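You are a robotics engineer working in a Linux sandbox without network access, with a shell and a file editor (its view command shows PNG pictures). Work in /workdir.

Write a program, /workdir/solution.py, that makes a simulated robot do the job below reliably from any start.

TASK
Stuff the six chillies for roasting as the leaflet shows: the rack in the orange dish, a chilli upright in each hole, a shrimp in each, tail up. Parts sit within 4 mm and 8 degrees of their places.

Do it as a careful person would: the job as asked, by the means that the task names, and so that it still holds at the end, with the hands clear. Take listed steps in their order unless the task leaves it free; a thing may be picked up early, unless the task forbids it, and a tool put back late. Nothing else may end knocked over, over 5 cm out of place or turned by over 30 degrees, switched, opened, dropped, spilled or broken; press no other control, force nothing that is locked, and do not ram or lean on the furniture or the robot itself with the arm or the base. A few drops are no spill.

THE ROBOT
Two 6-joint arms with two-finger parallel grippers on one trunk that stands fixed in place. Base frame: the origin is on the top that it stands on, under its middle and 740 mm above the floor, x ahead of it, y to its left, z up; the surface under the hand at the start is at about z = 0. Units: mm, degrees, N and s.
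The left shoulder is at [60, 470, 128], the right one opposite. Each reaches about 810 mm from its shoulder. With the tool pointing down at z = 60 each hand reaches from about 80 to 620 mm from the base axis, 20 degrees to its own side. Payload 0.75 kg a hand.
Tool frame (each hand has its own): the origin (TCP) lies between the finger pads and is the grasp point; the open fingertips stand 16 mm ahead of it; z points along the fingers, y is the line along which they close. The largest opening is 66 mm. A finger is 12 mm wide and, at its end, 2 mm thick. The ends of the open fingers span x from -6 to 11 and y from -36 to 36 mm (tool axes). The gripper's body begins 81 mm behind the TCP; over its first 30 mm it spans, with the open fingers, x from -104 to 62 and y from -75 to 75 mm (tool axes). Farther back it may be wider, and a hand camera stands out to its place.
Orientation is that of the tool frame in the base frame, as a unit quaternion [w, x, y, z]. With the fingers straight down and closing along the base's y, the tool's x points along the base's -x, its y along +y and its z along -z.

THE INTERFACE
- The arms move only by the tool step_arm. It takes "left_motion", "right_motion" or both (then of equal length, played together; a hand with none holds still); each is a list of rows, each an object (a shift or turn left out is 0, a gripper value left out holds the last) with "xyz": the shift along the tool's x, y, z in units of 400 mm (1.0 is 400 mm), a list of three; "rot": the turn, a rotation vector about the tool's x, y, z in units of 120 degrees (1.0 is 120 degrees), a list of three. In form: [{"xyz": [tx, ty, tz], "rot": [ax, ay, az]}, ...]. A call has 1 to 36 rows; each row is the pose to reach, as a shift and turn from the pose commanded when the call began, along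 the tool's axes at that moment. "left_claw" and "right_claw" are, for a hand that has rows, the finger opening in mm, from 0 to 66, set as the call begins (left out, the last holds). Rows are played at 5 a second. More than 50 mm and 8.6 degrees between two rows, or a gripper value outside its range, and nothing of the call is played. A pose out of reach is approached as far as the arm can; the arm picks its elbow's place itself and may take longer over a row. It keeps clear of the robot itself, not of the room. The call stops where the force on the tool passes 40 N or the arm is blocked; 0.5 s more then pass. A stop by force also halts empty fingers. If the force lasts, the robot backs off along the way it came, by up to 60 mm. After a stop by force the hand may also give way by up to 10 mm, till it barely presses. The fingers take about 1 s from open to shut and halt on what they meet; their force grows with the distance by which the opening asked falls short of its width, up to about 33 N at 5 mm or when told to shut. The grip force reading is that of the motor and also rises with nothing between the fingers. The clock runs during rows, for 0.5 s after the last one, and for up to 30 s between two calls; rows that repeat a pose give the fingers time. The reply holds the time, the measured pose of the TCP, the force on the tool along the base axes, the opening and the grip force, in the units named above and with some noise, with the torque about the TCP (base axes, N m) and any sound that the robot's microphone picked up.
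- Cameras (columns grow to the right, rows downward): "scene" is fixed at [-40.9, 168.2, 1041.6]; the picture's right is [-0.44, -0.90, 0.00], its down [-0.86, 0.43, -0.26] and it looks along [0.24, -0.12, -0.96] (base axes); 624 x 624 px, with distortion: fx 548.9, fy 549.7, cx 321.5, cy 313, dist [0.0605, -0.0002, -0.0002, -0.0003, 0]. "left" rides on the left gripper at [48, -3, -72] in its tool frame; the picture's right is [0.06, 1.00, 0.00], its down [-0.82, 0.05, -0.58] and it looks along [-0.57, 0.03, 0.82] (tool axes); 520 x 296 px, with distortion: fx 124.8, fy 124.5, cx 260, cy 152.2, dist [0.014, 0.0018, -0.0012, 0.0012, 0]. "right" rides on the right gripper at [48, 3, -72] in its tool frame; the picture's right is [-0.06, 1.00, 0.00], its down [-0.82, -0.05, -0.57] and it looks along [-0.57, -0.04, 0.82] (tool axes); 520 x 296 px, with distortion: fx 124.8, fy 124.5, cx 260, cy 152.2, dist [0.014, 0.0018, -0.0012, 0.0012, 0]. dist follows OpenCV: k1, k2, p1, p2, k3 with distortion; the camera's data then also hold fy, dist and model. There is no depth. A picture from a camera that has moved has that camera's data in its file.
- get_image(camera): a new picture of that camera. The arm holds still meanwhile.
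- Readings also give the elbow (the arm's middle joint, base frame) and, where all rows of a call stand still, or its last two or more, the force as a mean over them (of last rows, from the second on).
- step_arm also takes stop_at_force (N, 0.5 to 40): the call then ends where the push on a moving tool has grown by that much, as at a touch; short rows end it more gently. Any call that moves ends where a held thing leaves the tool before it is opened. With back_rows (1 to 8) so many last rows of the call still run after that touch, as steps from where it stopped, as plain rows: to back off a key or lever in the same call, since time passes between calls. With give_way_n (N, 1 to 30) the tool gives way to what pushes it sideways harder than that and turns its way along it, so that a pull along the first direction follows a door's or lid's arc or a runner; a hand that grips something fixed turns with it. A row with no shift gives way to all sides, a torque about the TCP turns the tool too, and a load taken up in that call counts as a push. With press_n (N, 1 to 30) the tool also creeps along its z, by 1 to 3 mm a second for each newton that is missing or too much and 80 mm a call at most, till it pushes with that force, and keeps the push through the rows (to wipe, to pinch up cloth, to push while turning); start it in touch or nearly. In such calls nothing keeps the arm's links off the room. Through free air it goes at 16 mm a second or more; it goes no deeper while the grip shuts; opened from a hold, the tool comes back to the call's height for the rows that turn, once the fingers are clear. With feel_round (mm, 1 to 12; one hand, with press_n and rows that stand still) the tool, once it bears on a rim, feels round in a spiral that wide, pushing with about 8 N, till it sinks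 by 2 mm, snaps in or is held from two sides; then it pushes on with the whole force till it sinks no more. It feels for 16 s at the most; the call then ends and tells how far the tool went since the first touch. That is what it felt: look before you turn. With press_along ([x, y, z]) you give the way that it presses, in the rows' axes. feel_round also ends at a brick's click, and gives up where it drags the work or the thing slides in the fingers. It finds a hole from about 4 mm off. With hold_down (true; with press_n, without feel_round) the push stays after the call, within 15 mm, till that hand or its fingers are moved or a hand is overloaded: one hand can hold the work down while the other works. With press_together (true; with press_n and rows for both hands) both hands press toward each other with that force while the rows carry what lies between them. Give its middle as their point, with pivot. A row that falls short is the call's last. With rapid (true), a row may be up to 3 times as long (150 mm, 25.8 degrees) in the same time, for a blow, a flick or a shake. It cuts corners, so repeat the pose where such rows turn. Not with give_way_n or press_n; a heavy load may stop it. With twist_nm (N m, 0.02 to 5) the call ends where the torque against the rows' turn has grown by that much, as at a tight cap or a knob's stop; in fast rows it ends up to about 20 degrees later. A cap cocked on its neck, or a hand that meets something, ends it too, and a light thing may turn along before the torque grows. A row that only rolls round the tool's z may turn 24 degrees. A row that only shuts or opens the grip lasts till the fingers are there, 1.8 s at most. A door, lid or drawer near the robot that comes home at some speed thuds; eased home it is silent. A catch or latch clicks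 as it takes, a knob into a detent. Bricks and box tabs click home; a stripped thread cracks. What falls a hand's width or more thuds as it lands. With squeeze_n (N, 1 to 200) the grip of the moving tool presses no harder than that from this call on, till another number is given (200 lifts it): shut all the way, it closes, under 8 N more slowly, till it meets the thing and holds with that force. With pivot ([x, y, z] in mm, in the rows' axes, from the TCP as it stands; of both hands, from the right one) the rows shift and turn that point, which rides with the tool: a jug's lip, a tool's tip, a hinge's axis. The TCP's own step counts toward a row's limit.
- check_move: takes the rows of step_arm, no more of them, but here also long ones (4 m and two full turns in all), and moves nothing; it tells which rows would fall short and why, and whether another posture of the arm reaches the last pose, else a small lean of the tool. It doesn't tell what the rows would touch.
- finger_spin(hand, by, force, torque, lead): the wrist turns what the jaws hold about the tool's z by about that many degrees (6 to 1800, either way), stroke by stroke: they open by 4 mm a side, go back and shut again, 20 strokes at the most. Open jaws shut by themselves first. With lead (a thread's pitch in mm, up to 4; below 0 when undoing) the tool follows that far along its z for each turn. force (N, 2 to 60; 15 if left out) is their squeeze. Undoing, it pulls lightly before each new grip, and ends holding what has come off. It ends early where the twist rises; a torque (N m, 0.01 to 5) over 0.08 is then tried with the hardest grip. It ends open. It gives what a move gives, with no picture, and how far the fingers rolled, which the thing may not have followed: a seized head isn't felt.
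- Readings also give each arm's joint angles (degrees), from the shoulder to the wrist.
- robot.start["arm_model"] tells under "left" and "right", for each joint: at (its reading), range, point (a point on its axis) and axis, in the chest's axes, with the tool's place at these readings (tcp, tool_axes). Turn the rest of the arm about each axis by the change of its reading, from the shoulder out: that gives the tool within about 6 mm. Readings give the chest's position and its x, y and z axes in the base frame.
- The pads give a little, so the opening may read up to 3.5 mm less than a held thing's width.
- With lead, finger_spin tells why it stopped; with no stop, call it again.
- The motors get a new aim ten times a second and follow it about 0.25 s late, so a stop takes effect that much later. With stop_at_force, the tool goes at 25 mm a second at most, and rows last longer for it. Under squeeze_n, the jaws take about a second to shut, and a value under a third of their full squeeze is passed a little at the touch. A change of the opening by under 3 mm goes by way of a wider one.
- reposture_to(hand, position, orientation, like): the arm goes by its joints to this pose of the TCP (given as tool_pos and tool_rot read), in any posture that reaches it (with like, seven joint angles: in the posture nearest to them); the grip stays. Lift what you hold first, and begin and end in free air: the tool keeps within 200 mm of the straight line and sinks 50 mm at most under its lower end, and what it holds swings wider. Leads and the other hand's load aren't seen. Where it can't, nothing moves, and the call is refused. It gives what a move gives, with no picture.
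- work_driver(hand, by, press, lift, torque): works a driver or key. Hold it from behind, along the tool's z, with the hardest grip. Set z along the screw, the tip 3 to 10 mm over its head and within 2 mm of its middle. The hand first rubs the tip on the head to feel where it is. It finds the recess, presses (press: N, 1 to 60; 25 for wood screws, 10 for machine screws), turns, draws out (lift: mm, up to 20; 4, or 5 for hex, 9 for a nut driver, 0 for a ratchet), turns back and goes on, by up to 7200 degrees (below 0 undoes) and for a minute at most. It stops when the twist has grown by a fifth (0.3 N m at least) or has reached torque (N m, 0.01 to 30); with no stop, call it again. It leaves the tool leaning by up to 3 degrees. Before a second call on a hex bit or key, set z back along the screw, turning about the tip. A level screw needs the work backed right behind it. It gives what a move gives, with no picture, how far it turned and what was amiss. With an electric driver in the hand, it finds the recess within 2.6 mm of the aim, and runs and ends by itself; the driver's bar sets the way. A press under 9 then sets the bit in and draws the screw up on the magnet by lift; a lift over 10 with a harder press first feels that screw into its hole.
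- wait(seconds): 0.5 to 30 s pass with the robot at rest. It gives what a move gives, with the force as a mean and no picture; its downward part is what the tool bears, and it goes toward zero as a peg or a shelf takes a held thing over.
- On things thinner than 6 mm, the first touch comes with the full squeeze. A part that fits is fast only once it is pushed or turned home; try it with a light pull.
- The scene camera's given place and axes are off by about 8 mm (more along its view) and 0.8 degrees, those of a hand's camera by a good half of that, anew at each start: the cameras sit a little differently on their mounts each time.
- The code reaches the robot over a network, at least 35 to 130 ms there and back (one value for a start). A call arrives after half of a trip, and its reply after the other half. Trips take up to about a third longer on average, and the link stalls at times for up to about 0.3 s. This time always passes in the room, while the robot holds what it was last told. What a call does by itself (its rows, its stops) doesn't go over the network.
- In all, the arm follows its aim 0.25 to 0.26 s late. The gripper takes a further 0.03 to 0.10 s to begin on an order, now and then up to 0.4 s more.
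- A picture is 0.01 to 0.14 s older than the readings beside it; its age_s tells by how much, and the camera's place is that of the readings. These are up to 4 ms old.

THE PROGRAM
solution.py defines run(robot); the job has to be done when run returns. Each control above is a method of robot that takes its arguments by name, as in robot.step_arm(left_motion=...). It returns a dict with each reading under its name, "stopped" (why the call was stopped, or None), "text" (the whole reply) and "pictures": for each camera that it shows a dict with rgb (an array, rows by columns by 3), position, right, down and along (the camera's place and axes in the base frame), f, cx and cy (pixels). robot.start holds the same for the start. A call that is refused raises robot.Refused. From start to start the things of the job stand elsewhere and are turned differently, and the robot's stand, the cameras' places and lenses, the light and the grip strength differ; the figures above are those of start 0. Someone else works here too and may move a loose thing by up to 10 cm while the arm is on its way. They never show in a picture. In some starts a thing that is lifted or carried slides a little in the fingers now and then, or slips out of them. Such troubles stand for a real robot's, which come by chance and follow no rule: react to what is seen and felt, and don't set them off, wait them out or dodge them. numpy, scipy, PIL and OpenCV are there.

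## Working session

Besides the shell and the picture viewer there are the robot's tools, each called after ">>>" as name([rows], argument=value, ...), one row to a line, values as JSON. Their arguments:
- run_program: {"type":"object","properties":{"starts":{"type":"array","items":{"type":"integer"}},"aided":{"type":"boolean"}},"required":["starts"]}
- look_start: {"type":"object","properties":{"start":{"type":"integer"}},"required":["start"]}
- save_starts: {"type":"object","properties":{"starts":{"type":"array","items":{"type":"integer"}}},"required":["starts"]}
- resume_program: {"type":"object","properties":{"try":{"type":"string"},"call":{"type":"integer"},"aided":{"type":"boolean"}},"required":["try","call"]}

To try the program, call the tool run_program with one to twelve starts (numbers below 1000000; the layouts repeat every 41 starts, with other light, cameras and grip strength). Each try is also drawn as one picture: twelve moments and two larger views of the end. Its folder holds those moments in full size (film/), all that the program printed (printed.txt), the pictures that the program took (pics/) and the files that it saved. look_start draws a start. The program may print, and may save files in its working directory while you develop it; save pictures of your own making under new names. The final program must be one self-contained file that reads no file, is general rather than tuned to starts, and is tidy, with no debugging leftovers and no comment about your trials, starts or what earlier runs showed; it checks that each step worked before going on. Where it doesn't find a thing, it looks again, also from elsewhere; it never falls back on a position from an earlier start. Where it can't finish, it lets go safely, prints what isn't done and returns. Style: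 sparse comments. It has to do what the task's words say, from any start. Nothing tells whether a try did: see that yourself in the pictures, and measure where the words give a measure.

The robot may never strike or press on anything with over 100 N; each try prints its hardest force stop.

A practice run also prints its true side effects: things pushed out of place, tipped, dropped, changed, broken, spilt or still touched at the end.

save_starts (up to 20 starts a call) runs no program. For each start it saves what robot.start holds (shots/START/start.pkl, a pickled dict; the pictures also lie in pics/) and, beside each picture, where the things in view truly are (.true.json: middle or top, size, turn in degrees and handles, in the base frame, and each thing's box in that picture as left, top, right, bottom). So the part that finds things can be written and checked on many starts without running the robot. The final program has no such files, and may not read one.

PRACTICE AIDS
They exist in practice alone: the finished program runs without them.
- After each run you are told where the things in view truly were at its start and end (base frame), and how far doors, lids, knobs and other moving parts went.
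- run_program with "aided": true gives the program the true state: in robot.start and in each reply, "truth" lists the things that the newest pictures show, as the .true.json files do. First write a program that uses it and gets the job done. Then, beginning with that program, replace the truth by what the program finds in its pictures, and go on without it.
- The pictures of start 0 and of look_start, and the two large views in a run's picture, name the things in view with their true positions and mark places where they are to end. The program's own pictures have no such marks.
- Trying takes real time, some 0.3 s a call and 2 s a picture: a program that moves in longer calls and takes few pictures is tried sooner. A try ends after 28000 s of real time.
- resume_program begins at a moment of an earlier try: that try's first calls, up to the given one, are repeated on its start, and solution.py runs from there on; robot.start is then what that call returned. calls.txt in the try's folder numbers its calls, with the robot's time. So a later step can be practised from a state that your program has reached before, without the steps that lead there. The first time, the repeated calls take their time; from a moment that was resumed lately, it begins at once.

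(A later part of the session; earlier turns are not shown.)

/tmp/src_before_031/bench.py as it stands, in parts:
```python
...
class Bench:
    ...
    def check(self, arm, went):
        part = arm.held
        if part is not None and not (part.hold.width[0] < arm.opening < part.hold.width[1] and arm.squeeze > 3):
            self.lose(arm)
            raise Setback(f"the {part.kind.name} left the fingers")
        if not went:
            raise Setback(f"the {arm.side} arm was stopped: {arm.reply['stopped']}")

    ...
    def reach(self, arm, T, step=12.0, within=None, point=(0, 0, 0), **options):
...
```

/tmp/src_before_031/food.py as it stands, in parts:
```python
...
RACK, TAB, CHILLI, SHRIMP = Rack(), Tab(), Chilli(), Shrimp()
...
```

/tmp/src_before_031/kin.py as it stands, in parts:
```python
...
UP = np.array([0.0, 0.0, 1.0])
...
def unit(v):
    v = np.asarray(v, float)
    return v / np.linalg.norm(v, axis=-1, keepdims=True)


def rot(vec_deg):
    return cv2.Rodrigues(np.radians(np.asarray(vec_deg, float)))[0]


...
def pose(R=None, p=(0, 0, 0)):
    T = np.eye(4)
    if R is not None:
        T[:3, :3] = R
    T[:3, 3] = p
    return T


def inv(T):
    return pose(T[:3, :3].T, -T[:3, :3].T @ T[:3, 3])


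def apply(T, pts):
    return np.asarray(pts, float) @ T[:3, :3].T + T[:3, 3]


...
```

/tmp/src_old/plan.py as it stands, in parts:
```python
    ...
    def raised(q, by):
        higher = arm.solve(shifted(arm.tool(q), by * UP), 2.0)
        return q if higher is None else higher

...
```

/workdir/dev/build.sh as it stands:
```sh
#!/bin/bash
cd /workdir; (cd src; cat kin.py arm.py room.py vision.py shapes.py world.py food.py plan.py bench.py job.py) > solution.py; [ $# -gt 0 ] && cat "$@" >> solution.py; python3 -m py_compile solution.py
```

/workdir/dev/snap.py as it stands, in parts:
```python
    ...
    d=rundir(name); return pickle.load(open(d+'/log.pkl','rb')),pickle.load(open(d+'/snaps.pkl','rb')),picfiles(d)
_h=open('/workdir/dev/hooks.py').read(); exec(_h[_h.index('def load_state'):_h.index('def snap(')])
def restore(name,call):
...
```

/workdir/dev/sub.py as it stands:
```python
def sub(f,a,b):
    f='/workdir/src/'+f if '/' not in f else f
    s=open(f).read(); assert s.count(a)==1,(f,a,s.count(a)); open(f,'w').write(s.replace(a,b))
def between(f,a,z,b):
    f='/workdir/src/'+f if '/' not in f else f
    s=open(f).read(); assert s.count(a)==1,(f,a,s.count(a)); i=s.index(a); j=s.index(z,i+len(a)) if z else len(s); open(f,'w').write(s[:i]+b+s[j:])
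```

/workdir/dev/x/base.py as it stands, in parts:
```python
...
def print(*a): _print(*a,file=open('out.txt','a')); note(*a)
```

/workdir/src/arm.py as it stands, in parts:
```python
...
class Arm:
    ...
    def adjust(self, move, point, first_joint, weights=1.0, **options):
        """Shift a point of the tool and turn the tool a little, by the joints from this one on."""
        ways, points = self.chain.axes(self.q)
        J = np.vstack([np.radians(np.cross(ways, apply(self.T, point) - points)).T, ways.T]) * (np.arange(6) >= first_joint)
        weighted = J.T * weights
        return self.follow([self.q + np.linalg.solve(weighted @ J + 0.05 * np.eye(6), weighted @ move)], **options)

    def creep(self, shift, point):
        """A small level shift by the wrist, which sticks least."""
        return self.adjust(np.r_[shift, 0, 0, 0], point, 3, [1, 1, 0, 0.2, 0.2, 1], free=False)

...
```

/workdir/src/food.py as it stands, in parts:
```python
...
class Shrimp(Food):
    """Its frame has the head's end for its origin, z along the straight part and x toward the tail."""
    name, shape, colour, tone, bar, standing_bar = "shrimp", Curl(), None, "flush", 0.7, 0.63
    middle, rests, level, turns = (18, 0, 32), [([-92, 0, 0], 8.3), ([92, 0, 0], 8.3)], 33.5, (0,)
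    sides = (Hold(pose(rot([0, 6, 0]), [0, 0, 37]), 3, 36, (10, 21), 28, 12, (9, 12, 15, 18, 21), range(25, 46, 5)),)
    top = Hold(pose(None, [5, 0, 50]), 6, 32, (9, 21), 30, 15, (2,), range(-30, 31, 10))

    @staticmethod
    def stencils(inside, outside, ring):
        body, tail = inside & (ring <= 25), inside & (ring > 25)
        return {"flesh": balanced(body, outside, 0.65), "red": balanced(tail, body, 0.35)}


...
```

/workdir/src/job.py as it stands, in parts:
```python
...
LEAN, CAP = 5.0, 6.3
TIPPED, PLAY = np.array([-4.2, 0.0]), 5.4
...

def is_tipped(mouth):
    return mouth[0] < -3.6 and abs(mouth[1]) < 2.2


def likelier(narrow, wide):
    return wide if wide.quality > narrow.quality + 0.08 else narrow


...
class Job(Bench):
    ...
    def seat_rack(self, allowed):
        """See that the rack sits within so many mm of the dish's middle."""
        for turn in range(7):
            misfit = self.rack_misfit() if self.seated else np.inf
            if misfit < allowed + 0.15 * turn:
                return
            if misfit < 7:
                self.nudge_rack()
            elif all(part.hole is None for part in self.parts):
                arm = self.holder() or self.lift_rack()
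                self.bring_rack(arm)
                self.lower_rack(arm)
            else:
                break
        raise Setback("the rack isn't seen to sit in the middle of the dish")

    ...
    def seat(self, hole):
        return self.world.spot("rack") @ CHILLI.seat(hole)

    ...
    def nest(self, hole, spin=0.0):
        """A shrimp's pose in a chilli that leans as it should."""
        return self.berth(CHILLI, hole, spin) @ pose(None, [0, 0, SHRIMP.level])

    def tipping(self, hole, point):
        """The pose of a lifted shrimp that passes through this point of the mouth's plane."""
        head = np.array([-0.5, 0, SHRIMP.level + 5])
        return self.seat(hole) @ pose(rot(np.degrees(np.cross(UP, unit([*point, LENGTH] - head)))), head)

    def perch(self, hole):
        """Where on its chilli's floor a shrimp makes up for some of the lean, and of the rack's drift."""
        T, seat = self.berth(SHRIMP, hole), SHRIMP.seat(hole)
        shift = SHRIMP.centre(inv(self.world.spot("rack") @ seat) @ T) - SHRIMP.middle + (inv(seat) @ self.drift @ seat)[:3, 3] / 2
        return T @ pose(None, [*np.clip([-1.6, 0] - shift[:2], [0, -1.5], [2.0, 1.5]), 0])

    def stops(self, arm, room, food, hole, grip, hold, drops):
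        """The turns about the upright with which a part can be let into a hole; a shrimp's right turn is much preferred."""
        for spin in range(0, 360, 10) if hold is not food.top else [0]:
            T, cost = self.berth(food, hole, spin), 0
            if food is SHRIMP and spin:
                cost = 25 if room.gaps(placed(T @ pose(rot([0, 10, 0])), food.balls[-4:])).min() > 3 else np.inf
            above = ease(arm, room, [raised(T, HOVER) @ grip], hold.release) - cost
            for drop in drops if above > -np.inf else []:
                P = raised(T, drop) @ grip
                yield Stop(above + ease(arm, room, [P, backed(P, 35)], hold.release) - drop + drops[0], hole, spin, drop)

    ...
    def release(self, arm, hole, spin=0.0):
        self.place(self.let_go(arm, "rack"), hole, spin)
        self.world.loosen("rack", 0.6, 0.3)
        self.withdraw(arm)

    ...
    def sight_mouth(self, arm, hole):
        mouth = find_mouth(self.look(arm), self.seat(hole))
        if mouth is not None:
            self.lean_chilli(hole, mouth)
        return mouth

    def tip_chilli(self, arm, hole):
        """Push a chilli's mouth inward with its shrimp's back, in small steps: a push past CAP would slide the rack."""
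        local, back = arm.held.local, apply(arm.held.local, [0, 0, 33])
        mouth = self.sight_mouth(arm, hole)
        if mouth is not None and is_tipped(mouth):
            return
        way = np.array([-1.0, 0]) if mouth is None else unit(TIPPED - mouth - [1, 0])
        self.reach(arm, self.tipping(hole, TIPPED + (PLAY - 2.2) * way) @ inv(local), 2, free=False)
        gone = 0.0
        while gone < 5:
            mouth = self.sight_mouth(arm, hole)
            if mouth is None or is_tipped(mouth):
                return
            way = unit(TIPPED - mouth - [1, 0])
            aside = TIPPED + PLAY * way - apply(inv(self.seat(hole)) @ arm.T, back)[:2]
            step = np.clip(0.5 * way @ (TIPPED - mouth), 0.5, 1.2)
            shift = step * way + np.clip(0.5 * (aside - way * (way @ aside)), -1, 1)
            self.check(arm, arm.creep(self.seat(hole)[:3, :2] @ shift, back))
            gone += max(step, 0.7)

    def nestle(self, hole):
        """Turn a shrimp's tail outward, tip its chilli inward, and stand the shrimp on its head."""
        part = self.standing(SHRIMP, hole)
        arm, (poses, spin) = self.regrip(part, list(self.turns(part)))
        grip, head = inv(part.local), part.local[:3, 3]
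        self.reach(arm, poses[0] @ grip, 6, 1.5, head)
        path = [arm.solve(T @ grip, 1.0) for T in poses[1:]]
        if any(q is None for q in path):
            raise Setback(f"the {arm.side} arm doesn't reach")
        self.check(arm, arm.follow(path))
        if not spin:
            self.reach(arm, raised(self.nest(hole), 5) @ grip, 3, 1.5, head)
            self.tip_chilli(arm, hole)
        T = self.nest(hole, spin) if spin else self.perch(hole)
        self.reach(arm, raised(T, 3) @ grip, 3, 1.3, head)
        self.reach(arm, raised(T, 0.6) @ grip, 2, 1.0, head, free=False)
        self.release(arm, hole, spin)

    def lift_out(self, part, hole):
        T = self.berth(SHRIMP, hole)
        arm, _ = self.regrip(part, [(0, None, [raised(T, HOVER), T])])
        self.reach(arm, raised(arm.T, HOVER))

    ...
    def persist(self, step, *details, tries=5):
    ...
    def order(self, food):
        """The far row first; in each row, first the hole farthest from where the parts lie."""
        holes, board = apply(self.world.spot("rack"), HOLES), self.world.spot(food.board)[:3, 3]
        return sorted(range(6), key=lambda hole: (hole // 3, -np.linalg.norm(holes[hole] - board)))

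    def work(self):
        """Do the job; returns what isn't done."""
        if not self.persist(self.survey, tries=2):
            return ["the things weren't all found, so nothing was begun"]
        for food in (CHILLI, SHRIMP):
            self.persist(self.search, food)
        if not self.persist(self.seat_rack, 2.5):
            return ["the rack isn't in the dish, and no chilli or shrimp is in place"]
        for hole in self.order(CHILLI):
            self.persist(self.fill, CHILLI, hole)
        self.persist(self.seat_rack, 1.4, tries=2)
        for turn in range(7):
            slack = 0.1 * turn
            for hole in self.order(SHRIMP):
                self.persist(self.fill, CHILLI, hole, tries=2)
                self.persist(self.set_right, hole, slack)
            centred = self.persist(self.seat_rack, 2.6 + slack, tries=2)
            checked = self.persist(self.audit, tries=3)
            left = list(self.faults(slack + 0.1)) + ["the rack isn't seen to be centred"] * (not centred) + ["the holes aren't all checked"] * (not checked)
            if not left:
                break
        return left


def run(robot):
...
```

```bash
cd /workdir; cat dev/hooks.py; cat dev/rel.py; cat dev/sub.py; ls runs | tail -12
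```

```text
# ---- dev hooks
import pickle, time, traceback
np.set_printoptions(precision=1, suppress=True, linewidth=220)
LIMIT=1100; LOG=[]; TR=[]; STATE={'truth':None,'t':0,'depth':0}
TN={'dish':'roasting dish','rack':'chilli rack','chilli board':'chilli board','shrimp board':'shrimp board'}
def note(*a):
    TR.append(f"{len(LOG)-1:4d} {STATE['t']:5.0f}s "+' '*STATE['depth']+' '.join(str(x) for x in a))
def strip(d):
    d=dict(d)
    if d.get('pictures'): d['pictures']={k:{a:b for a,b in p.items() if a!='rgb'} for k,p in d['pictures'].items()}
    return d
class Rec:
    def __init__(s,r): s.r=r; s.start=r.start; s.Refused=r.Refused; LOG.append(('start',None,strip(r.start)))
    def __getattr__(s,n):
        def f(**k):
            if len(LOG)>LIMIT: raise RuntimeError('call limit')
            try: d=getattr(s.r,n)(**k)
            except s.Refused as e:
                LOG.append((n,k,{'refused':str(e)})); note('REFUSED',n,e); raise
            LOG.append((n,k,strip(d))); STATE['t']=d.get('t',STATE['t'])
            if n=='get_image': STATE['truth']=d.get('truth')
            if d.get('stopped'): note('STOPPED',d['stopped'])
            for line in d['text'].split('\n'):
                if any(w in line for w in('sound','heard','thud','short','click')) and n!='check_move': note('TEXT',line[:200])
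            return d
        return f
def show(x):
    if isinstance(x,Arm): return x.side
    if isinstance(x,Part): return f'<{x.kind.name} {x.hole} {(x.kind.centre(x.T) if isinstance(x.kind,Food) else x.T[:3,3])}>'
    if isinstance(x,(Food,Rack)): return x.name
    if isinstance(x,Plan): return f'Plan({x.score:.0f},{show(x.arm)},{show(x.part)}'+(',wall' if getattr(x.how,'aside',0) else '')+')'
    if isinstance(x,Fit): return f'Fit(n{x.count},q{x.quality:.2f})'
    if isinstance(x,(bool,int,str,type(None),np.bool_)): return str(x)
    if isinstance(x,float): return f'{x:.2f}'
    if isinstance(x,np.ndarray): return str(x) if x.ndim==1 else f'@{x[:3,3]}'
    return '_'
def traced(cls,name,before=True,after=None):
    if not hasattr(cls,name): return
    f=getattr(cls,name)
    def g(self,*a,**k):
        if before: note(name,*[show(x) for x in a])
        STATE['depth']+=1; t0=time.process_time()
        try: r=f(self,*a,**k)
        except Setback as e:
            note('SETBACK in',name,e); raise
        finally: STATE['depth']-=1
        if after: after(self,r,time.process_time()-t0,*a)
        return r
    setattr(cls,name,g)
def true_centre(part): return apply(part.T,(0,0,36) if part.kind is CHILLI else (18,0,32))
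def versus(part):
    if part.kind is RACK: ts=[t for t in STATE['truth'] or [] if t['name']==TN['rack']]; c=apply(part.T,[0,0,35])
    else: ts=[t for t in STATE['truth'] or [] if part.kind.name in t['name'] and t['name'][0] in 'hw']; c=true_centre(part)
    if not ts: return f'{c}'
    t=min(ts,key=lambda t:np.linalg.norm(c-t['centre']))
    return f"{c} err {c-t['centre']} tilt {angle(part.T[:3,2],UP):.1f}/{t['tilt']} yaw {bearing(part.T[:3,0]):.0f}/{t['yaw']}"
SNAPS={}
def carrier_name(J,p):
    c=p.carrier
    for a in J.arms:
        if a.held is p: return a.side
    return c.args[0] if isinstance(c,partial) else None
def hold_index(p): return None if p.hold is None else -1 if p.hold is p.kind.top else p.kind.sides.index(p.hold)
def state_of(J):
    W=J.world
    return dict(x=W.x.copy(),P=W.P.copy(),stance=dict(W.stance),fallen=J.fallen,known=set(W.known),leaflet=J.leaflet.copy(),charted=J.charted,seated=J.seated,doubted=set(J.doubted),
        arms=[(a.q.copy(),a.opening,a in J.parked,a.command.copy(),a.way.copy(),a.lag.gain.copy(),a.lag.cov.copy(),a.load) for a in J.arms],
        parts=[('tab' if p.kind is TAB else p.kind.name,p.hole,p.local.copy(),carrier_name(J,p),hold_index(p)) for p in J.parts],truth=STATE['truth'],
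        done=[(p.kind.name,p.hole) for p in J.kept if p in J.parts],drift=J.drift.copy(),unchecked=set(J.unchecked))
def load_state(J,s):
    W=J.world; W.keep(s['x'].copy(),s['P'].astype(float)); W.stance=dict(s['stance']) if 'stance' in s else {n:pose(None,[0,0,h]) for n,h in s['height'].items()}; J.fallen=s.get('fallen',False); W.known=set(s['known'])
    J.leaflet,J.charted,J.seated,J.doubted,J.unchecked=s['leaflet'],s['charted'],s['seated'],set(s['doubted']),set(s['unchecked'])
    K={'tab':TAB,'rack':RACK,'chilli':CHILLI,'shrimp':SHRIMP}; J.drift=s.get('drift',pose())
    for a,(q,o,p,c,w,g,cov,load) in zip(J.arms,s['arms']):
        a.q,a.opening,a.command,a.way,a.lag.gain,a.lag.cov,a.load=q,o,c,w,g.copy(),cov.copy(),load
        if p: J.parked.add(a)
    for kn,hole,local,car,hi in s['parts']:
        arm=next((a for a in J.arms if a.side==car),None)
        p=Part(K[kn],(lambda a=arm:a.T) if arm else J.carrier(car),pose()); p.local=local; p.hole=hole; J.parts.append(p)
        p.hold=None if hi is None else p.kind.top if hi==-1 else p.kind.sides[hi]
        if arm: arm.held=p
        if (kn,hole) in s['done']: J.kept.add(p)
    J.truth=s['truth']
def snap(J,view):
    s=state_of(J); s['P']=s['P'].astype('f4'); s['view']=(view.arm.side,view.q.copy(),view.C.copy(),set(view.shown)); SNAPS[len(LOG)-1]=s
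MARKS={}
def after_look(J,view,dt,arm):
    snap(J,view)
    o=[]
    for n in sorted(view.shown):
        t=[t for t in STATE['truth'] or [] if t['name']==TN[n]]; x=J.world.x[SPOTS[n]]
        o.append(n[:2]+(str(np.r_[x[:2]-t[0]['centre'][:2],wrap(x[2]-t[0]['yaw'],180)]) if t else ''))
    note('look',arm.side,arm.T[:3,3],*o,'DOUBT' if J.doubted else '',*J.doubted,f'{dt:.1f}s')

def truth_of(J,hole,T=None):
    T=T or STATE['truth']
    if not T: return ''
    r=[t for t in T if t['name']=='chilli rack']
    if r: STATE['rack']=r[0]
    rack=STATE['rack']; a=np.radians(rack['yaw']); X=np.array([np.cos(a),np.sin(a)]); X*=np.sign(-X[1]); Y=np.array([-X[1],X[0]])
    s=1 if hole<3 else -1; H=np.array(rack['centre'][:2])+HOLES[hole][0]*X+HOLES[hole][1]*Y; o=''
    for t in T:
        c=np.array(t['centre'])
        if t['name'][0]=='h' and np.linalg.norm(c[:2]-H)<12: o+=f" C t{t['tilt']} z{c[2]:.0f}"
    for t in T:
        c=np.array(t['centre']); w=np.radians(t['yaw'])
        if t['name'][0]=='w' and np.linalg.norm(c[:2]-20*np.array([np.cos(w),np.sin(w)])-H)<20:
            spin=(t['yaw']-np.degrees(np.arctan2(*(s*Y)[::-1]))+180)%360-180
            o+=f" | S t{t['tilt']} spin{spin:.0f} out{(c[:2]-H)@Y*s-18:.1f} sd{(c[:2]-H)@X:.1f} z{c[2]:.0f}"
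    return o

def est(J,hole):
    c,s=J.standing(CHILLI,hole),J.standing(SHRIMP,hole)
    if c is None: return 'empty'
    o=f"C{J.posture(c)[0][:2]}"
    if s: R=inv(c.T)@s.T; o+=f" S{J.posture(s)[0]} c{J.posture(s)[1]} r{rotvec(R[:3,:3])[1]:.1f} h{R[:3,3]-[0,0,33.5]}"
    return o
def rk():
    T=STATE['truth'] or []; r,d=[next((t for t in T if t['name']==n),None) for n in('chilli rack','roasting dish')]
    return f"R{r['centre'][0]-d['centre'][0]:.0f},{r['centre'][1]-d['centre'][1]:.0f},{(r['yaw']-d['yaw']+90)%180-90:.0f}" if r and d else 'R?'
def hook():
    def marked(name):
        f=getattr(Job,name)
        def g(J,*a):
            MARKS[len(LOG)-1]=state_of(J); return f(J,*a)
        setattr(Job,name,g)
    for n in 'fetch inspect nestle straighten seat_rack'.split(): marked(n)
    for n in 'survey locate search lift_rack bring_rack lower_rack seat_rack fetch lay_down deliver stand inspect regrip straighten nudge_rack nestle release lift_out fill recover close_on withdraw lose set_down set_right audit peer confirm'.split(): traced(Job,n)
    traced(Job,'look',False,after_look)
    traced(Job,'admit',False,lambda J,r,dt,v,n: r and note('admit',n,J.world.x[SPOTS[n]],f'{dt:.1f}s'))
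    for n in 'plan_rack plan_fetch plan_regrip plan_rest'.split(): traced(Job,n,False,lambda J,r,dt,*a,n=n:note(n,show(r),f'{dt:.1f}s'))
    traced(Job,'is_crooked',False,lambda J,r,dt,p,*a:p.kind is SHRIMP and note('crooked',p.hole,p.kind.name,r,*J.posture(p)))
    traced(Job,'best_stop',False,lambda J,r,dt,*a: J.holder() and note('best_stop',r))
    global fit
    real_fit=fit
    def fit(outline,guess,*a,**k):
        r=real_fit(outline,guess,*a,**k); STATE.setdefault('fits',[]).append(f'n{r.count},q{r.quality:.2f},{gap(r.T,guess)[0]:.0f}mm,{gap(r.T,guess)[1]:.0f}d'); return r
    def fits(): return ' '.join(STATE.pop('fits',[]))
    traced(Job,'measure_held',False,lambda J,r,dt,*v: note('held',r,versus(v[0].arm.held),fits()))
    traced(Job,'review',False,lambda J,r,dt,v,food,*a: note('review',food.name,J.count(food),*([versus(a[0])] if a and a[0] is not None else []),fits(),f'{dt:.1f}s'))
    def mis(J,r,dt):
        T=STATE['truth'] or []; a,b=[next((t['centre'][:2] for t in T if t['name']==TN[n]),[np.nan]*2) for n in('rack','dish')]
        note('misfit',show(float(r)),J.world.x[SPOTS['rack']]-J.world.x[SPOTS['dish']],'true',np.subtract(a,b),fits()); note('#misfit',show(float(r)),rk())
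    traced(Job,'rack_misfit',False,mis)
    def insp(J,r,dt,hole):
        note('fits',fits()); note('#insp',hole,rk(),truth_of(J,hole),'||',est(J,hole))
        for food in(CHILLI,SHRIMP):
            p=J.standing(food,hole)
            if p: note('stands',food.name,versus(p),'posture',*J.posture(p))
    traced(Job,'inspect',False,insp)
    traced(Job,'sight_mouth',False,lambda J,r,dt,arm,hole: note('#mouth',hole,rk(),truth_of(J,hole),'||',r,'back',apply(inv(J.seat(hole))@arm.held.T,[0,0,33]),'cam%+d'%np.sign(apply(inv(J.seat(hole)),J.views[arm].C[:3,3])[0]),'rack' in J.views[arm].shown))
    traced(Job,'reach',False,lambda J,r,dt,arm,T,*a: note('reach',T[:3,3],'miss',r,'F',np.array(arm.reply[arm.side+'_force']),'o',arm.opening))
    traced(Job,'travel',False,lambda J,r,dt,arm,q: note('travel',arm.side,q.round(),f'{dt:.1f}s'))
    traced(Arm,'grip',False,lambda A,r,dt,*a: note('grip',*a,'->',r))
hook()
real_run=run
def run(robot):
    try: real_run(Rec(robot))
    except Exception: print(traceback.format_exc()[-1200:]); note(traceback.format_exc())
    finally:
        pickle.dump(LOG,open('log.pkl','wb')); pickle.dump(SNAPS,open('snaps.pkl','wb')); pickle.dump(MARKS,open('marks.pkl','wb')); open('trace.txt','w').write('\n'.join(TR)+'\n')
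        print('calls',len(LOG),'t',STATE['t'])
# state before and after each nestle's release
exec(open('/workdir/dev/snap.py').read())
import re
exec(_h[_h.index('def truth_of'):_h.index('def est(')]); STATE={}
def nums(s):
    m=re.search(r'C t(\d+) z(\d+) \| S t(\d+) spin(\S+) out(\S+) sd(\S+) z(\d+)',s); return m and [float(x) for x in m.groups()]
rows=[]
for name in sys.argv[1:]:
    L,S,F=loaded(name); top=None
    for l in open(rundir(name)+'/trace.txt'):
        w=l.split()
        if len(w)<3: continue
        if w[2] in('nestle','stand','straighten'): top=w[2]
        if w[2]=='release' and top=='nestle':
            i,hole=int(w[0]),int(w[4])
            if i+2>=len(L): continue
            a,b=[nums(truth_of(None,hole,L[k][2].get('truth'))) for k in(i,i+2)]
            if a and b and abs(a[3])<12: rows.append((a[0],a[2]-a[0],name,i,a,b))
for r in sorted(rows):
    a,b=r[4:]; ok='stand' if b[6]>=71 and abs(b[2]-b[0])<3 else 'TOPPLE'
    print(f"{r[2]:7s}{r[3]:5d} C{a[0]:.0f} S{a[2]:.0f} out{a[4]:5.1f} sd{a[5]:5.1f} z{a[6]:.0f} -> C{b[0]:.0f} S{b[2]:.0f} out{b[4]:5.1f} sd{b[5]:5.1f} z{b[6]:.0f} {ok}")
def sub(f,a,b):
    f='/workdir/src/'+f if '/' not in f else f
    s=open(f).read(); assert s.count(a)==1,(f,a,s.count(a)); open(f,'w').write(s.replace(a,b))
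def between(f,a,z,b):
    f='/workdir/src/'+f if '/' not in f else f
    s=open(f).read(); assert s.count(a)==1,(f,a,s.count(a)); i=s.index(a); j=s.index(z,i+len(a)) if z else len(s); open(f,'w').write(s[:i]+b+s[j:])
027_start11
027_start13
027_start4
027_start6
027_start8
028_start0
029_start10
029_start13
029_start4
030_start4
031_start10
031_start4
```

```bash
cd /workdir; cp -r src /tmp/src_031; cat > /tmp/e1.py <<'EOF'
exec(open('/workdir/dev/sub.py').read())
sub('shapes.py','8.3)], 33.5, (0,)','8.3)], 33.9, (0,)')
between('job.py','def is_tipped(mouth):','def likelier','''def is_tipped(mouth):
    return np.linalg.norm(mouth) > 3.8 and mouth[0] < -3.4 and abs(mouth[1]) < 2.2


''')
between('job.py','    def perch(self, hole):','    def stops(','''    def perch(self, hole, way):
        """A shrimp's pose just over the floor of a chilli that leans this way; its head, set the other way, makes up for the lean."""
        return self.seat(hole) @ pose(rot(CAP * np.cross(UP, [*way, 0])), [*-2.1 * way, SHRIMP.level + 1.3])

''')
between('job.py','    def tip_chilli(self, arm, hole):','    def nestle(','''    def tip_chilli(self, arm, hole):
        """Push a chilli's mouth inward with its shrimp's back, in small steps: a push past CAP would slide the rack."""
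        local, spare = arm.held.local, 5.0
        mouth = self.sight_mouth(arm, hole)
        if mouth is not None and is_tipped(mouth):
            return mouth
        way = unit(TIPPED if mouth is None else TIPPED - mouth - [1, 0])
        self.reach(arm, self.tipping(hole, TIPPED + (PLAY - 2.4) * way) @ inv(local), 2, free=False)
        while True:
            mouth = self.sight_mouth(arm, hole)
            if mouth is None or is_tipped(mouth) or spare <= 0:
                return mouth
            way, left = unit(TIPPED - mouth - [1, 0]), np.linalg.norm(TIPPED - mouth)
            step, across = np.clip(0.45 * left, 0.5, 1.2), np.array([-way[1], way[0]])
            aside = across @ (TIPPED - apply(inv(self.seat(hole)) @ arm.held.T, [0, 0, 33])[:2])
            shift = self.seat(hole)[:3, :2] @ (step * way + np.sign(aside) * np.clip(abs(aside) - 1, 0, 1) * across)
            self.check(arm, arm.adjust(np.r_[0, 0, 0, np.degrees(np.cross(UP, shift) / 36)], local[:3, 3], 0, free=False))
            spare = (min(spare, 1.0) if np.linalg.norm(mouth) > 3.2 > -mouth[0] - 3 and mouth[0] < -2.5 else spare) - step

    def poise(self, arm, hole, mouth):
        """Bring the shrimp to its perch. Where its head pushes the chilli upright, it is eased off; False if that doesn't help."""
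        head, way = arm.held.local[:3, 3], unit(TIPPED if mouth is None else 2 * TIPPED + mouth * [0, 2])
        self.reach(arm, self.perch(hole, way) @ inv(arm.held.local), 2, 1.0, head, free=False)
        for tries_left in (3, 2, 1, 0):
            now = None if mouth is None else self.sight_mouth(arm, hole)
            lost = 0 if now is None else way @ (mouth - now)
            if lost < 0.7 or not tries_left:
                return lost < 0.7
            self.check(arm, arm.creep(self.seat(hole)[:3, :2] @ way * min(lost / 1.8 + 0.4, 1.5), head))

''')
sub('job.py','''(min(spare, 1.0) if np.linalg.norm(mouth) > 3.2 > -mouth[0] - 3 and mouth[0] < -2.5 else spare) - step''','''(min(spare, 1.0) if np.linalg.norm(mouth) > 3.2 and mouth[0] < -2.5 else spare) - step''')
between('job.py','''        if not spin:
            self.reach(arm, raised(self.nest(hole), 5)''','    def lift_out(','''        if spin:
            self.reach(arm, raised(self.nest(hole, spin), 1.5) @ grip, 3, 1.3, head, free=False)
        for _ in range(0 if spin else 3):
            self.reach(arm, raised(self.nest(hole), 5) @ grip, 3, 1.5, head)
            if self.poise(arm, hole, self.tip_chilli(arm, hole)):
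                break
        self.release(arm, hole, spin)

''')
between('job.py','        for turn in range(7):\n            slack = 0.1 * turn','            checked =','''        for hole in self.order(SHRIMP):
            self.persist(self.fill, SHRIMP, hole)
        self.persist(self.seat_rack, 1.6, tries=2)
        for turn in range(12):
            slack = min(0.1 * turn, 0.6)
            # The rows take turns, so that their pushes on the rack cancel.
            for hole in (0, 5, 2, 3, 1, 4):
                self.persist(self.fill, CHILLI, hole, tries=2)
                self.persist(self.set_right, hole, slack)
            centred = self.persist(self.seat_rack, 2.4 + slack, tries=2)
''')
sub('/workdir/dev/hooks.py','LIMIT=1100','LIMIT=1500')
sub('/workdir/dev/hooks.py',"R[:3,3]-[0,0,33.5]","R[:3,3]-[0,0,33.9]")
sub('/workdir/dev/hooks.py',"print(traceback.format_exc()[-1200:])","print(traceback.format_exc()[-400:])")
sub('/workdir/dev/hooks.py',"set_right audit peer confirm'","set_right audit peer confirm tip_chilli poise'")
sub('/workdir/dev/hooks.py',"'back',apply(inv(J.seat(hole))@arm.held.T,[0,0,33]),","'back',apply(inv(J.seat(hole))@arm.held.T,[0,0,33])[:2],'head',(inv(J.seat(hole))@arm.held.T)[:3,3],")
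EOF
python3 /tmp/e1.py && dev/build.sh dev/hooks.py && sed -n '/def tip_chilli/,/def lift_out/p' src/job.py; cat src/plan.py src/room.py
```

```text
# ---------------------------------------------------------------- planning

def pad(depth):
    """The middle of the finger pads, this far from their tips, in the tool's frame."""
    return np.array([4.4 - 0.085 * depth, 0, 16 - depth])


def tool_at(axes, point, depth):
    return pose(axes, point - axes @ pad(depth))


def side_grips(hold, T, leans):
    """Poses of the tool, in a lying part's frame, with the fingers leaning toward its lower end."""
    H = T @ hold.frame
    across = hold.aside * unit(np.cross(UP, H[:3, 2]))
    return {(way, side, lean): inv(T) @ tool_at(tool_axes(bearing(-way * H[:3, 2]), way * lean), H[:3, 3] + side * across, hold.depth)
            for way in (1, -1) for side in ((1, -1) if hold.aside else (0,)) for lean in leans}


def top_grips(hold):
    """Leans and poses of the tool, in a standing part's frame."""
    return [(lean, tool_at(tool_axes(head, lean), hold.frame[:3, 3], hold.depth)) for head in (0, 180) for lean in hold.leans]


def backed(T, mm):
    return shifted(T, -mm * T[:3, 2])


def clearance(arm, room, q, balls):
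    return room.gaps(arm_balls(arm, q, balls)).min()


def strain(q):
    """Zero in easy postures, growing toward a straight wrist, a straight elbow and the joints' ends."""
    near = [35 - q[4], q[4] - 108, 45 - q[2], abs(q[3]) - 120, abs(q[5]) - 150]
    return float((np.maximum(near, 0) ** 2).sum() / 60)


def ease(arm, room, poses, opening, jump=50):
    """How well the arm takes the worst of these poses: zero at best, minus infinity where it can't."""
    worst, balls, last = 0.0, hand_balls(opening), None
    for T in poses:
        q = arm.solve(T)
        if q is None or (last is not None and np.abs(q - last).max() > jump):
            return -np.inf
        gaps = room.gaps(arm_balls(arm, q, balls))
        fingers, body = gaps[:FINGERS].min(), gaps[FINGERS:].min()
        if fingers < 1 or body < 4:
            return -np.inf
        worst, last = min(worst, 2 * min(fingers - 5, 0) + min(body - 15, 0) - strain(q)), q
    return worst


STRIDE = np.array([9, 9, 8, 4, 4, 2.0])  # roughly the hand's travel in mm for a degree of each joint


def grown_route(seeds, is_clear, rounds=300):
    """Grow two random trees toward each other; each node is kept as the way to it from its root."""
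    rng, trees = np.random.default_rng(0), [list(ways) for ways in seeds]
    ends = [tree[0][0] for tree in trees]
    low = np.maximum(np.min(ends, axis=0) - 40, [-170, -95, 25, -170, 20, -170])
    high = np.minimum(np.max(ends, axis=0) + 40, [170, 60, 165, 170, 120, 170])

    def extend(tree, target, steps):
        way = min(tree, key=lambda way: np.abs(way[-1] - target) @ STRIDE)
        for _ in range(steps):
            share = min(1, 120 / (np.abs(target - way[-1]) @ STRIDE + 1e-9))
            q = way[-1] + share * (target - way[-1])
            if not is_clear(way[-1], q):
                break
            way = way + [q]
            tree.append(way)
            if share == 1:
                return way, True
        return way, False

    for k in range(rounds):
        one, _ = extend(trees[k % 2], rng.uniform(low, high), 3)
        other, met = extend(trees[1 - k % 2], one[-1], 30)
        if met:
            route = other + one[-2::-1] if k % 2 else one + other[-2::-1]
            kept = [0]
            while kept[-1] < len(route) - 1:
                later = range(len(route) - 1, kept[-1], -1)
                kept.append(next((i for i in later if is_clear(route[kept[-1]], route[i])), kept[-1] + 1))
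            return [route[i] for i in kept]
    return None


def find_route(arm, room, goal, balls):
    """Joint angles to pass on the way to `goal`; None if no way is clear."""
    start = arm.q
    ends = [(arm.chain.forward(q)[:3, 3], clearance(arm, room, q, balls) - 2) for q in (start, goal)]

    def lifted(q, by):
        higher = arm.solve(shifted(arm.tool(q), by * UP), 2.0)
        return q if higher is None else higher

    def leg_is_clear(need, a, b):
        """Near its ends a route makes do with the room that they have, and it dips no lower than they lie."""
        n = int(np.ceil(np.abs(b - a) @ STRIDE / 25))
        for i in range(n):
            q = a + (b - a) * (i + 0.5) / n
            here = arm.chain.forward(q)[:3, 3]
            wanted = min(need, *(free + 0.2 * np.linalg.norm(here - end) for end, free in ends))
            if here[2] < min(100, *(end[2] - 5 for end, _ in ends)) or clearance(arm, room, q, balls) < wanted:
                return False
        return True

    routes = [[start, goal]]
    for by in (30, 70, 120):
        a, b = lifted(start, by), lifted(goal, by)
        routes += [[start, lifted((start + goal) / 2, by), goal], [start, a, b, goal], [start, a, lifted((a + b) / 2, by), b, goal]]
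    for need in (20, 10):
        is_clear = partial(leg_is_clear, need)
        route = next((route for route in routes if all(map(is_clear, route, route[1:]))), None)
        if route is None:
            seeds = [[[q]] + [[q, lifted(q, by)] for by in (30, 70) if is_clear(q, lifted(q, by))] for q in (start, goal)]
            route = grown_route(seeds, is_clear)
        if route is not None:
            return route[1:]
    return None


def gaze(arm, room, balls, target, distance, head, toward=0.0, slant=0.0, tip=0.0):
    """Joint angles that put `target` high in the picture, or `tip` degrees lower, as near to the wish as the arm allows."""
    away = unit((target - arm.chain.shoulder) * [1, 1, 0])
    wish = np.tan(np.radians(slant)) * heading(toward) - UP
    options = [(2 * abs(out) + 2 * abs(1 - scale) + abs(turn) / 60, out, scale, turn)
               for out in (0, 0.2, -0.2, 0.4, -0.4, 0.7, 1.0) for scale in (1, 0.85, 1.15, 0.7, 1.4) for turn in (0, 30, -30, 60, -60, 180)]
    for _, out, scale, turn in sorted(options):
        z = unit(wish + out * away)
        y = unit(np.cross(z, heading(head + turn)))
        R = np.c_[np.cross(y, z), y, z] @ rot([0, tip, 0])
        q = arm.solve(pose(R, target - scale * distance * z - R @ [56, 0, -72]), 8.0)
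        if q is not None and strain(q) < 3 and clearance(arm, room, q, balls) > 25:
            return q
    return None


# --------------------------------------------------------------- clearance

def finger_points(opening):
    back = np.array([0, 6, 12, 19, 26, 34, 42, 52, 62, 74, 86, 97.0])
    lo, hi = -0.7 - 0.37 * back, 9.5 + 0.2 * back
    inner, outer = 0.1 * back, 1.5 + 0.41 * back
    ring = [np.c_[lo + (hi - lo) * u, opening / 2 + y, 16 - back] for u in (0, 0.5, 1) for y in (inner, outer)]
    one = np.vstack(ring)
    return np.vstack([one, one * [1, -1, 1]])


HAND_BALLS = np.array(
    [[x, y, -97, 17] for x in (-20, 12) for y in (-50, -25, 0, 25, 50)]
    + [[x, y, z, 15] for x, z in ((-92, -108), (-72, -100), (-80, -122), (-48, -112)) for y in (-10, 10)]
    + [[48, 0, -72, 17], [40, 0, -92, 15], [0, 0, -130, 38], [0, 0, -165, 35], [0, 0, -200, 42]], float)


FINGERS = len(finger_points(0))


def hand_balls(opening):
    return np.vstack([np.c_[finger_points(opening), np.zeros(FINGERS)], HAND_BALLS])


def arm_balls(arm, q, balls):
    elbow, wrist, T = arm.chain.frames(q + arm.error[ZEROS])
    F = arm.foot(arm.error)
    T = F @ T
    fore = wrist + (elbow - wrist) * np.linspace(0.15, 1, 6)[:, None]
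    return np.vstack([np.c_[apply(T, balls[:, :3]), balls[:, 3]], np.c_[fore, np.full(6, 42.0)]])


def shaded(eye, pts, balls, both_ways=False):
    """Which points have one of these balls between them and the eye."""
    rays, spots = unit(pts - eye), balls[:, :3] - eye
    along = rays @ spots.T
    hit = (spots * spots).sum(1) - along ** 2 < np.maximum(balls[:, 3], 0) ** 2
    return (hit & (both_ways | (along < np.linalg.norm(pts - eye, axis=1)[:, None]))).any(axis=1)


def placed(T, balls, margin=0.0):
    return np.c_[apply(T, balls[:, :3]), balls[:, 3] + margin]


class Room:
    """Boxes, balls and round posts that stand in the way of a hand or of a line of sight."""

    def __init__(self):
        self.boxes, self.posts, self.balls = [], [], np.zeros((0, 4))

    def box(self, T, low, high):
        low, high = np.asarray(low, float), np.asarray(high, float)
        self.boxes.append((inv(T), (low + high) / 2, (high - low) / 2))

    def add(self, balls):
        self.balls = np.vstack([self.balls, balls])

    def gaps(self, balls):
        pts = balls[:, :3]
        d = pts[:, 2].copy()
        beyond = [np.abs(apply(Ti, pts) - middle) - half for Ti, middle, half in self.boxes]
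        beyond += [np.c_[np.hypot(pts[:, 0] - x, pts[:, 1] - y) - radius, pts[:, 2] - top] for x, y, radius, top in self.posts]
        for e in beyond:
            d = np.minimum(d, np.linalg.norm(np.maximum(e, 0), axis=1) + np.minimum(e.max(axis=1), 0))
        if len(self.balls):
            d = np.minimum(d, (cdist(pts, self.balls[:, :3]) - self.balls[:, 3]).min(axis=1))
        return d - balls[:, 3]

    def hides(self, eye, pts):
        hidden = shaded(eye, pts, self.balls + [0, 0, 0, 2])
        for Ti, middle, half in self.boxes:
            start = apply(Ti, eye) - middle
            ray = apply(Ti, pts) - middle - start + 1e-9
            a, b = (-half - start) / ray, (half - start) / ray
            enter, leave = np.minimum(a, b).max(axis=1), np.maximum(a, b).min(axis=1)
            hidden |= (enter < leave) & (enter > 0) & (enter < 1)
        return hiddenTraceback (most recent call last):
  File "/tmp/e1.py", line 2, in <module>
    sub('shapes.py','8.3)], 33.5, (0,)','8.3)], 33.9, (0,)')
    ~~~^^^^^^^^^^^^^^^^^^^^^^^^^^^^^^^^^^^^^^^^^^^^^^^^^^^^^
  File "<string>", line 3, in sub
AssertionError: ('/workdir/src/shapes.py', '8.3)], 33.5, (0,)', 0)
```

```bash
cd /workdir; sed -i "s/sub('shapes.py','8.3)/sub('food.py','8.3)/" /tmp/e1.py; python3 /tmp/e1.py && dev/build.sh dev/hooks.py && sed -n '/def tip_chilli/,/def lift_out/p' src/job.py; sed -n '/def work/,$p' src/job.py; python3 -m pyflakes solution.py 2>/dev/null | head
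```

```text
    def tip_chilli(self, arm, hole):
        """Push a chilli's mouth inward with its shrimp's back, in small steps: a push past CAP would slide the rack."""
        local, spare = arm.held.local, 5.0
        mouth = self.sight_mouth(arm, hole)
        if mouth is not None and is_tipped(mouth):
            return mouth
        way = unit(TIPPED if mouth is None else TIPPED - mouth - [1, 0])
        self.reach(arm, self.tipping(hole, TIPPED + (PLAY - 2.4) * way) @ inv(local), 2, free=False)
        while True:
            mouth = self.sight_mouth(arm, hole)
            if mouth is None or is_tipped(mouth) or spare <= 0:
                return mouth
            way, left = unit(TIPPED - mouth - [1, 0]), np.linalg.norm(TIPPED - mouth)
            step, across = np.clip(0.45 * left, 0.5, 1.2), np.array([-way[1], way[0]])
            aside = across @ (TIPPED - apply(inv(self.seat(hole)) @ arm.held.T, [0, 0, 33])[:2])
            shift = self.seat(hole)[:3, :2] @ (step * way + np.sign(aside) * np.clip(abs(aside) - 1, 0, 1) * across)
            self.check(arm, arm.adjust(np.r_[0, 0, 0, np.degrees(np.cross(UP, shift) / 36)], local[:3, 3], 0, free=False))
            spare = (min(spare, 1.0) if np.linalg.norm(mouth) > 3.2 and mouth[0] < -2.5 else spare) - step

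    def poise(self, arm, hole, mouth):
        """Bring the shrimp to its perch. Where its head pushes the chilli upright, it is eased off; False if that doesn't help."""
        head, way = arm.held.local[:3, 3], unit(TIPPED if mouth is None else 2 * TIPPED + mouth * [0, 2])
        self.reach(arm, self.perch(hole, way) @ inv(arm.held.local), 2, 1.0, head, free=False)
        for tries_left in (3, 2, 1, 0):
            now = None if mouth is None else self.sight_mouth(arm, hole)
            lost = 0 if now is None else way @ (mouth - now)
            if lost < 0.7 or not tries_left:
                return lost < 0.7
            self.check(arm, arm.creep(self.seat(hole)[:3, :2] @ way * min(lost / 1.8 + 0.4, 1.5), head))

    def nestle(self, hole):
        """Turn a shrimp's tail outward, tip its chilli inward, and stand the shrimp on its head."""
        part = self.standing(SHRIMP, hole)
        arm, (poses, spin) = self.regrip(part, list(self.turns(part)))
        grip, head = inv(part.local), part.local[:3, 3]
        self.reach(arm, poses[0] @ grip, 6, 1.5, head)
        path = [arm.solve(T @ grip, 1.0) for T in poses[1:]]
        if any(q is None for q in path):
            raise Setback(f"the {arm.side} arm doesn't reach")
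        self.check(arm, arm.follow(path))
        if spin:
            self.reach(arm, raised(self.nest(hole, spin), 1.5) @ grip, 3, 1.3, head, free=False)
        for _ in range(0 if spin else 3):
            self.reach(arm, raised(self.nest(hole), 5) @ grip, 3, 1.5, head)
            if self.poise(arm, hole, self.tip_chilli(arm, hole)):
                break
        self.release(arm, hole, spin)

    def lift_out(self, part, hole):
    def work(self):
        """Do the job; returns what isn't done."""
        if not self.persist(self.survey, tries=2):
            return ["the things weren't all found, so nothing was begun"]
        for food in (CHILLI, SHRIMP):
            self.persist(self.search, food)
        if not self.persist(self.seat_rack, 2.5):
            return ["the rack isn't in the dish, and no chilli or shrimp is in place"]
        for hole in self.order(CHILLI):
            self.persist(self.fill, CHILLI, hole)
        self.persist(self.seat_rack, 1.4, tries=2)
        for hole in self.order(SHRIMP):
            self.persist(self.fill, SHRIMP, hole)
        self.persist(self.seat_rack, 1.6, tries=2)
        for turn in range(12):
            slack = min(0.1 * turn, 0.6)
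            # The rows take turns, so that their pushes on the rack cancel.
            for hole in (0, 5, 2, 3, 1, 4):
                self.persist(self.fill, CHILLI, hole, tries=2)
                self.persist(self.set_right, hole, slack)
            centred = self.persist(self.seat_rack, 2.4 + slack, tries=2)
            checked = self.persist(self.audit, tries=3)
            left = list(self.faults(slack + 0.1)) + ["the rack isn't seen to be centred"] * (not centred) + ["the holes aren't all checked"] * (not checked)
            if not left:
                break
        return left


def run(robot):
    job = Job(robot)
    left = job.work()
    for arm in job.arms:
        job.persist(job.park, arm, tries=2)
    print("Not done: " + "; ".join(left) + "." if left else "All six chillies are stuffed.")
```

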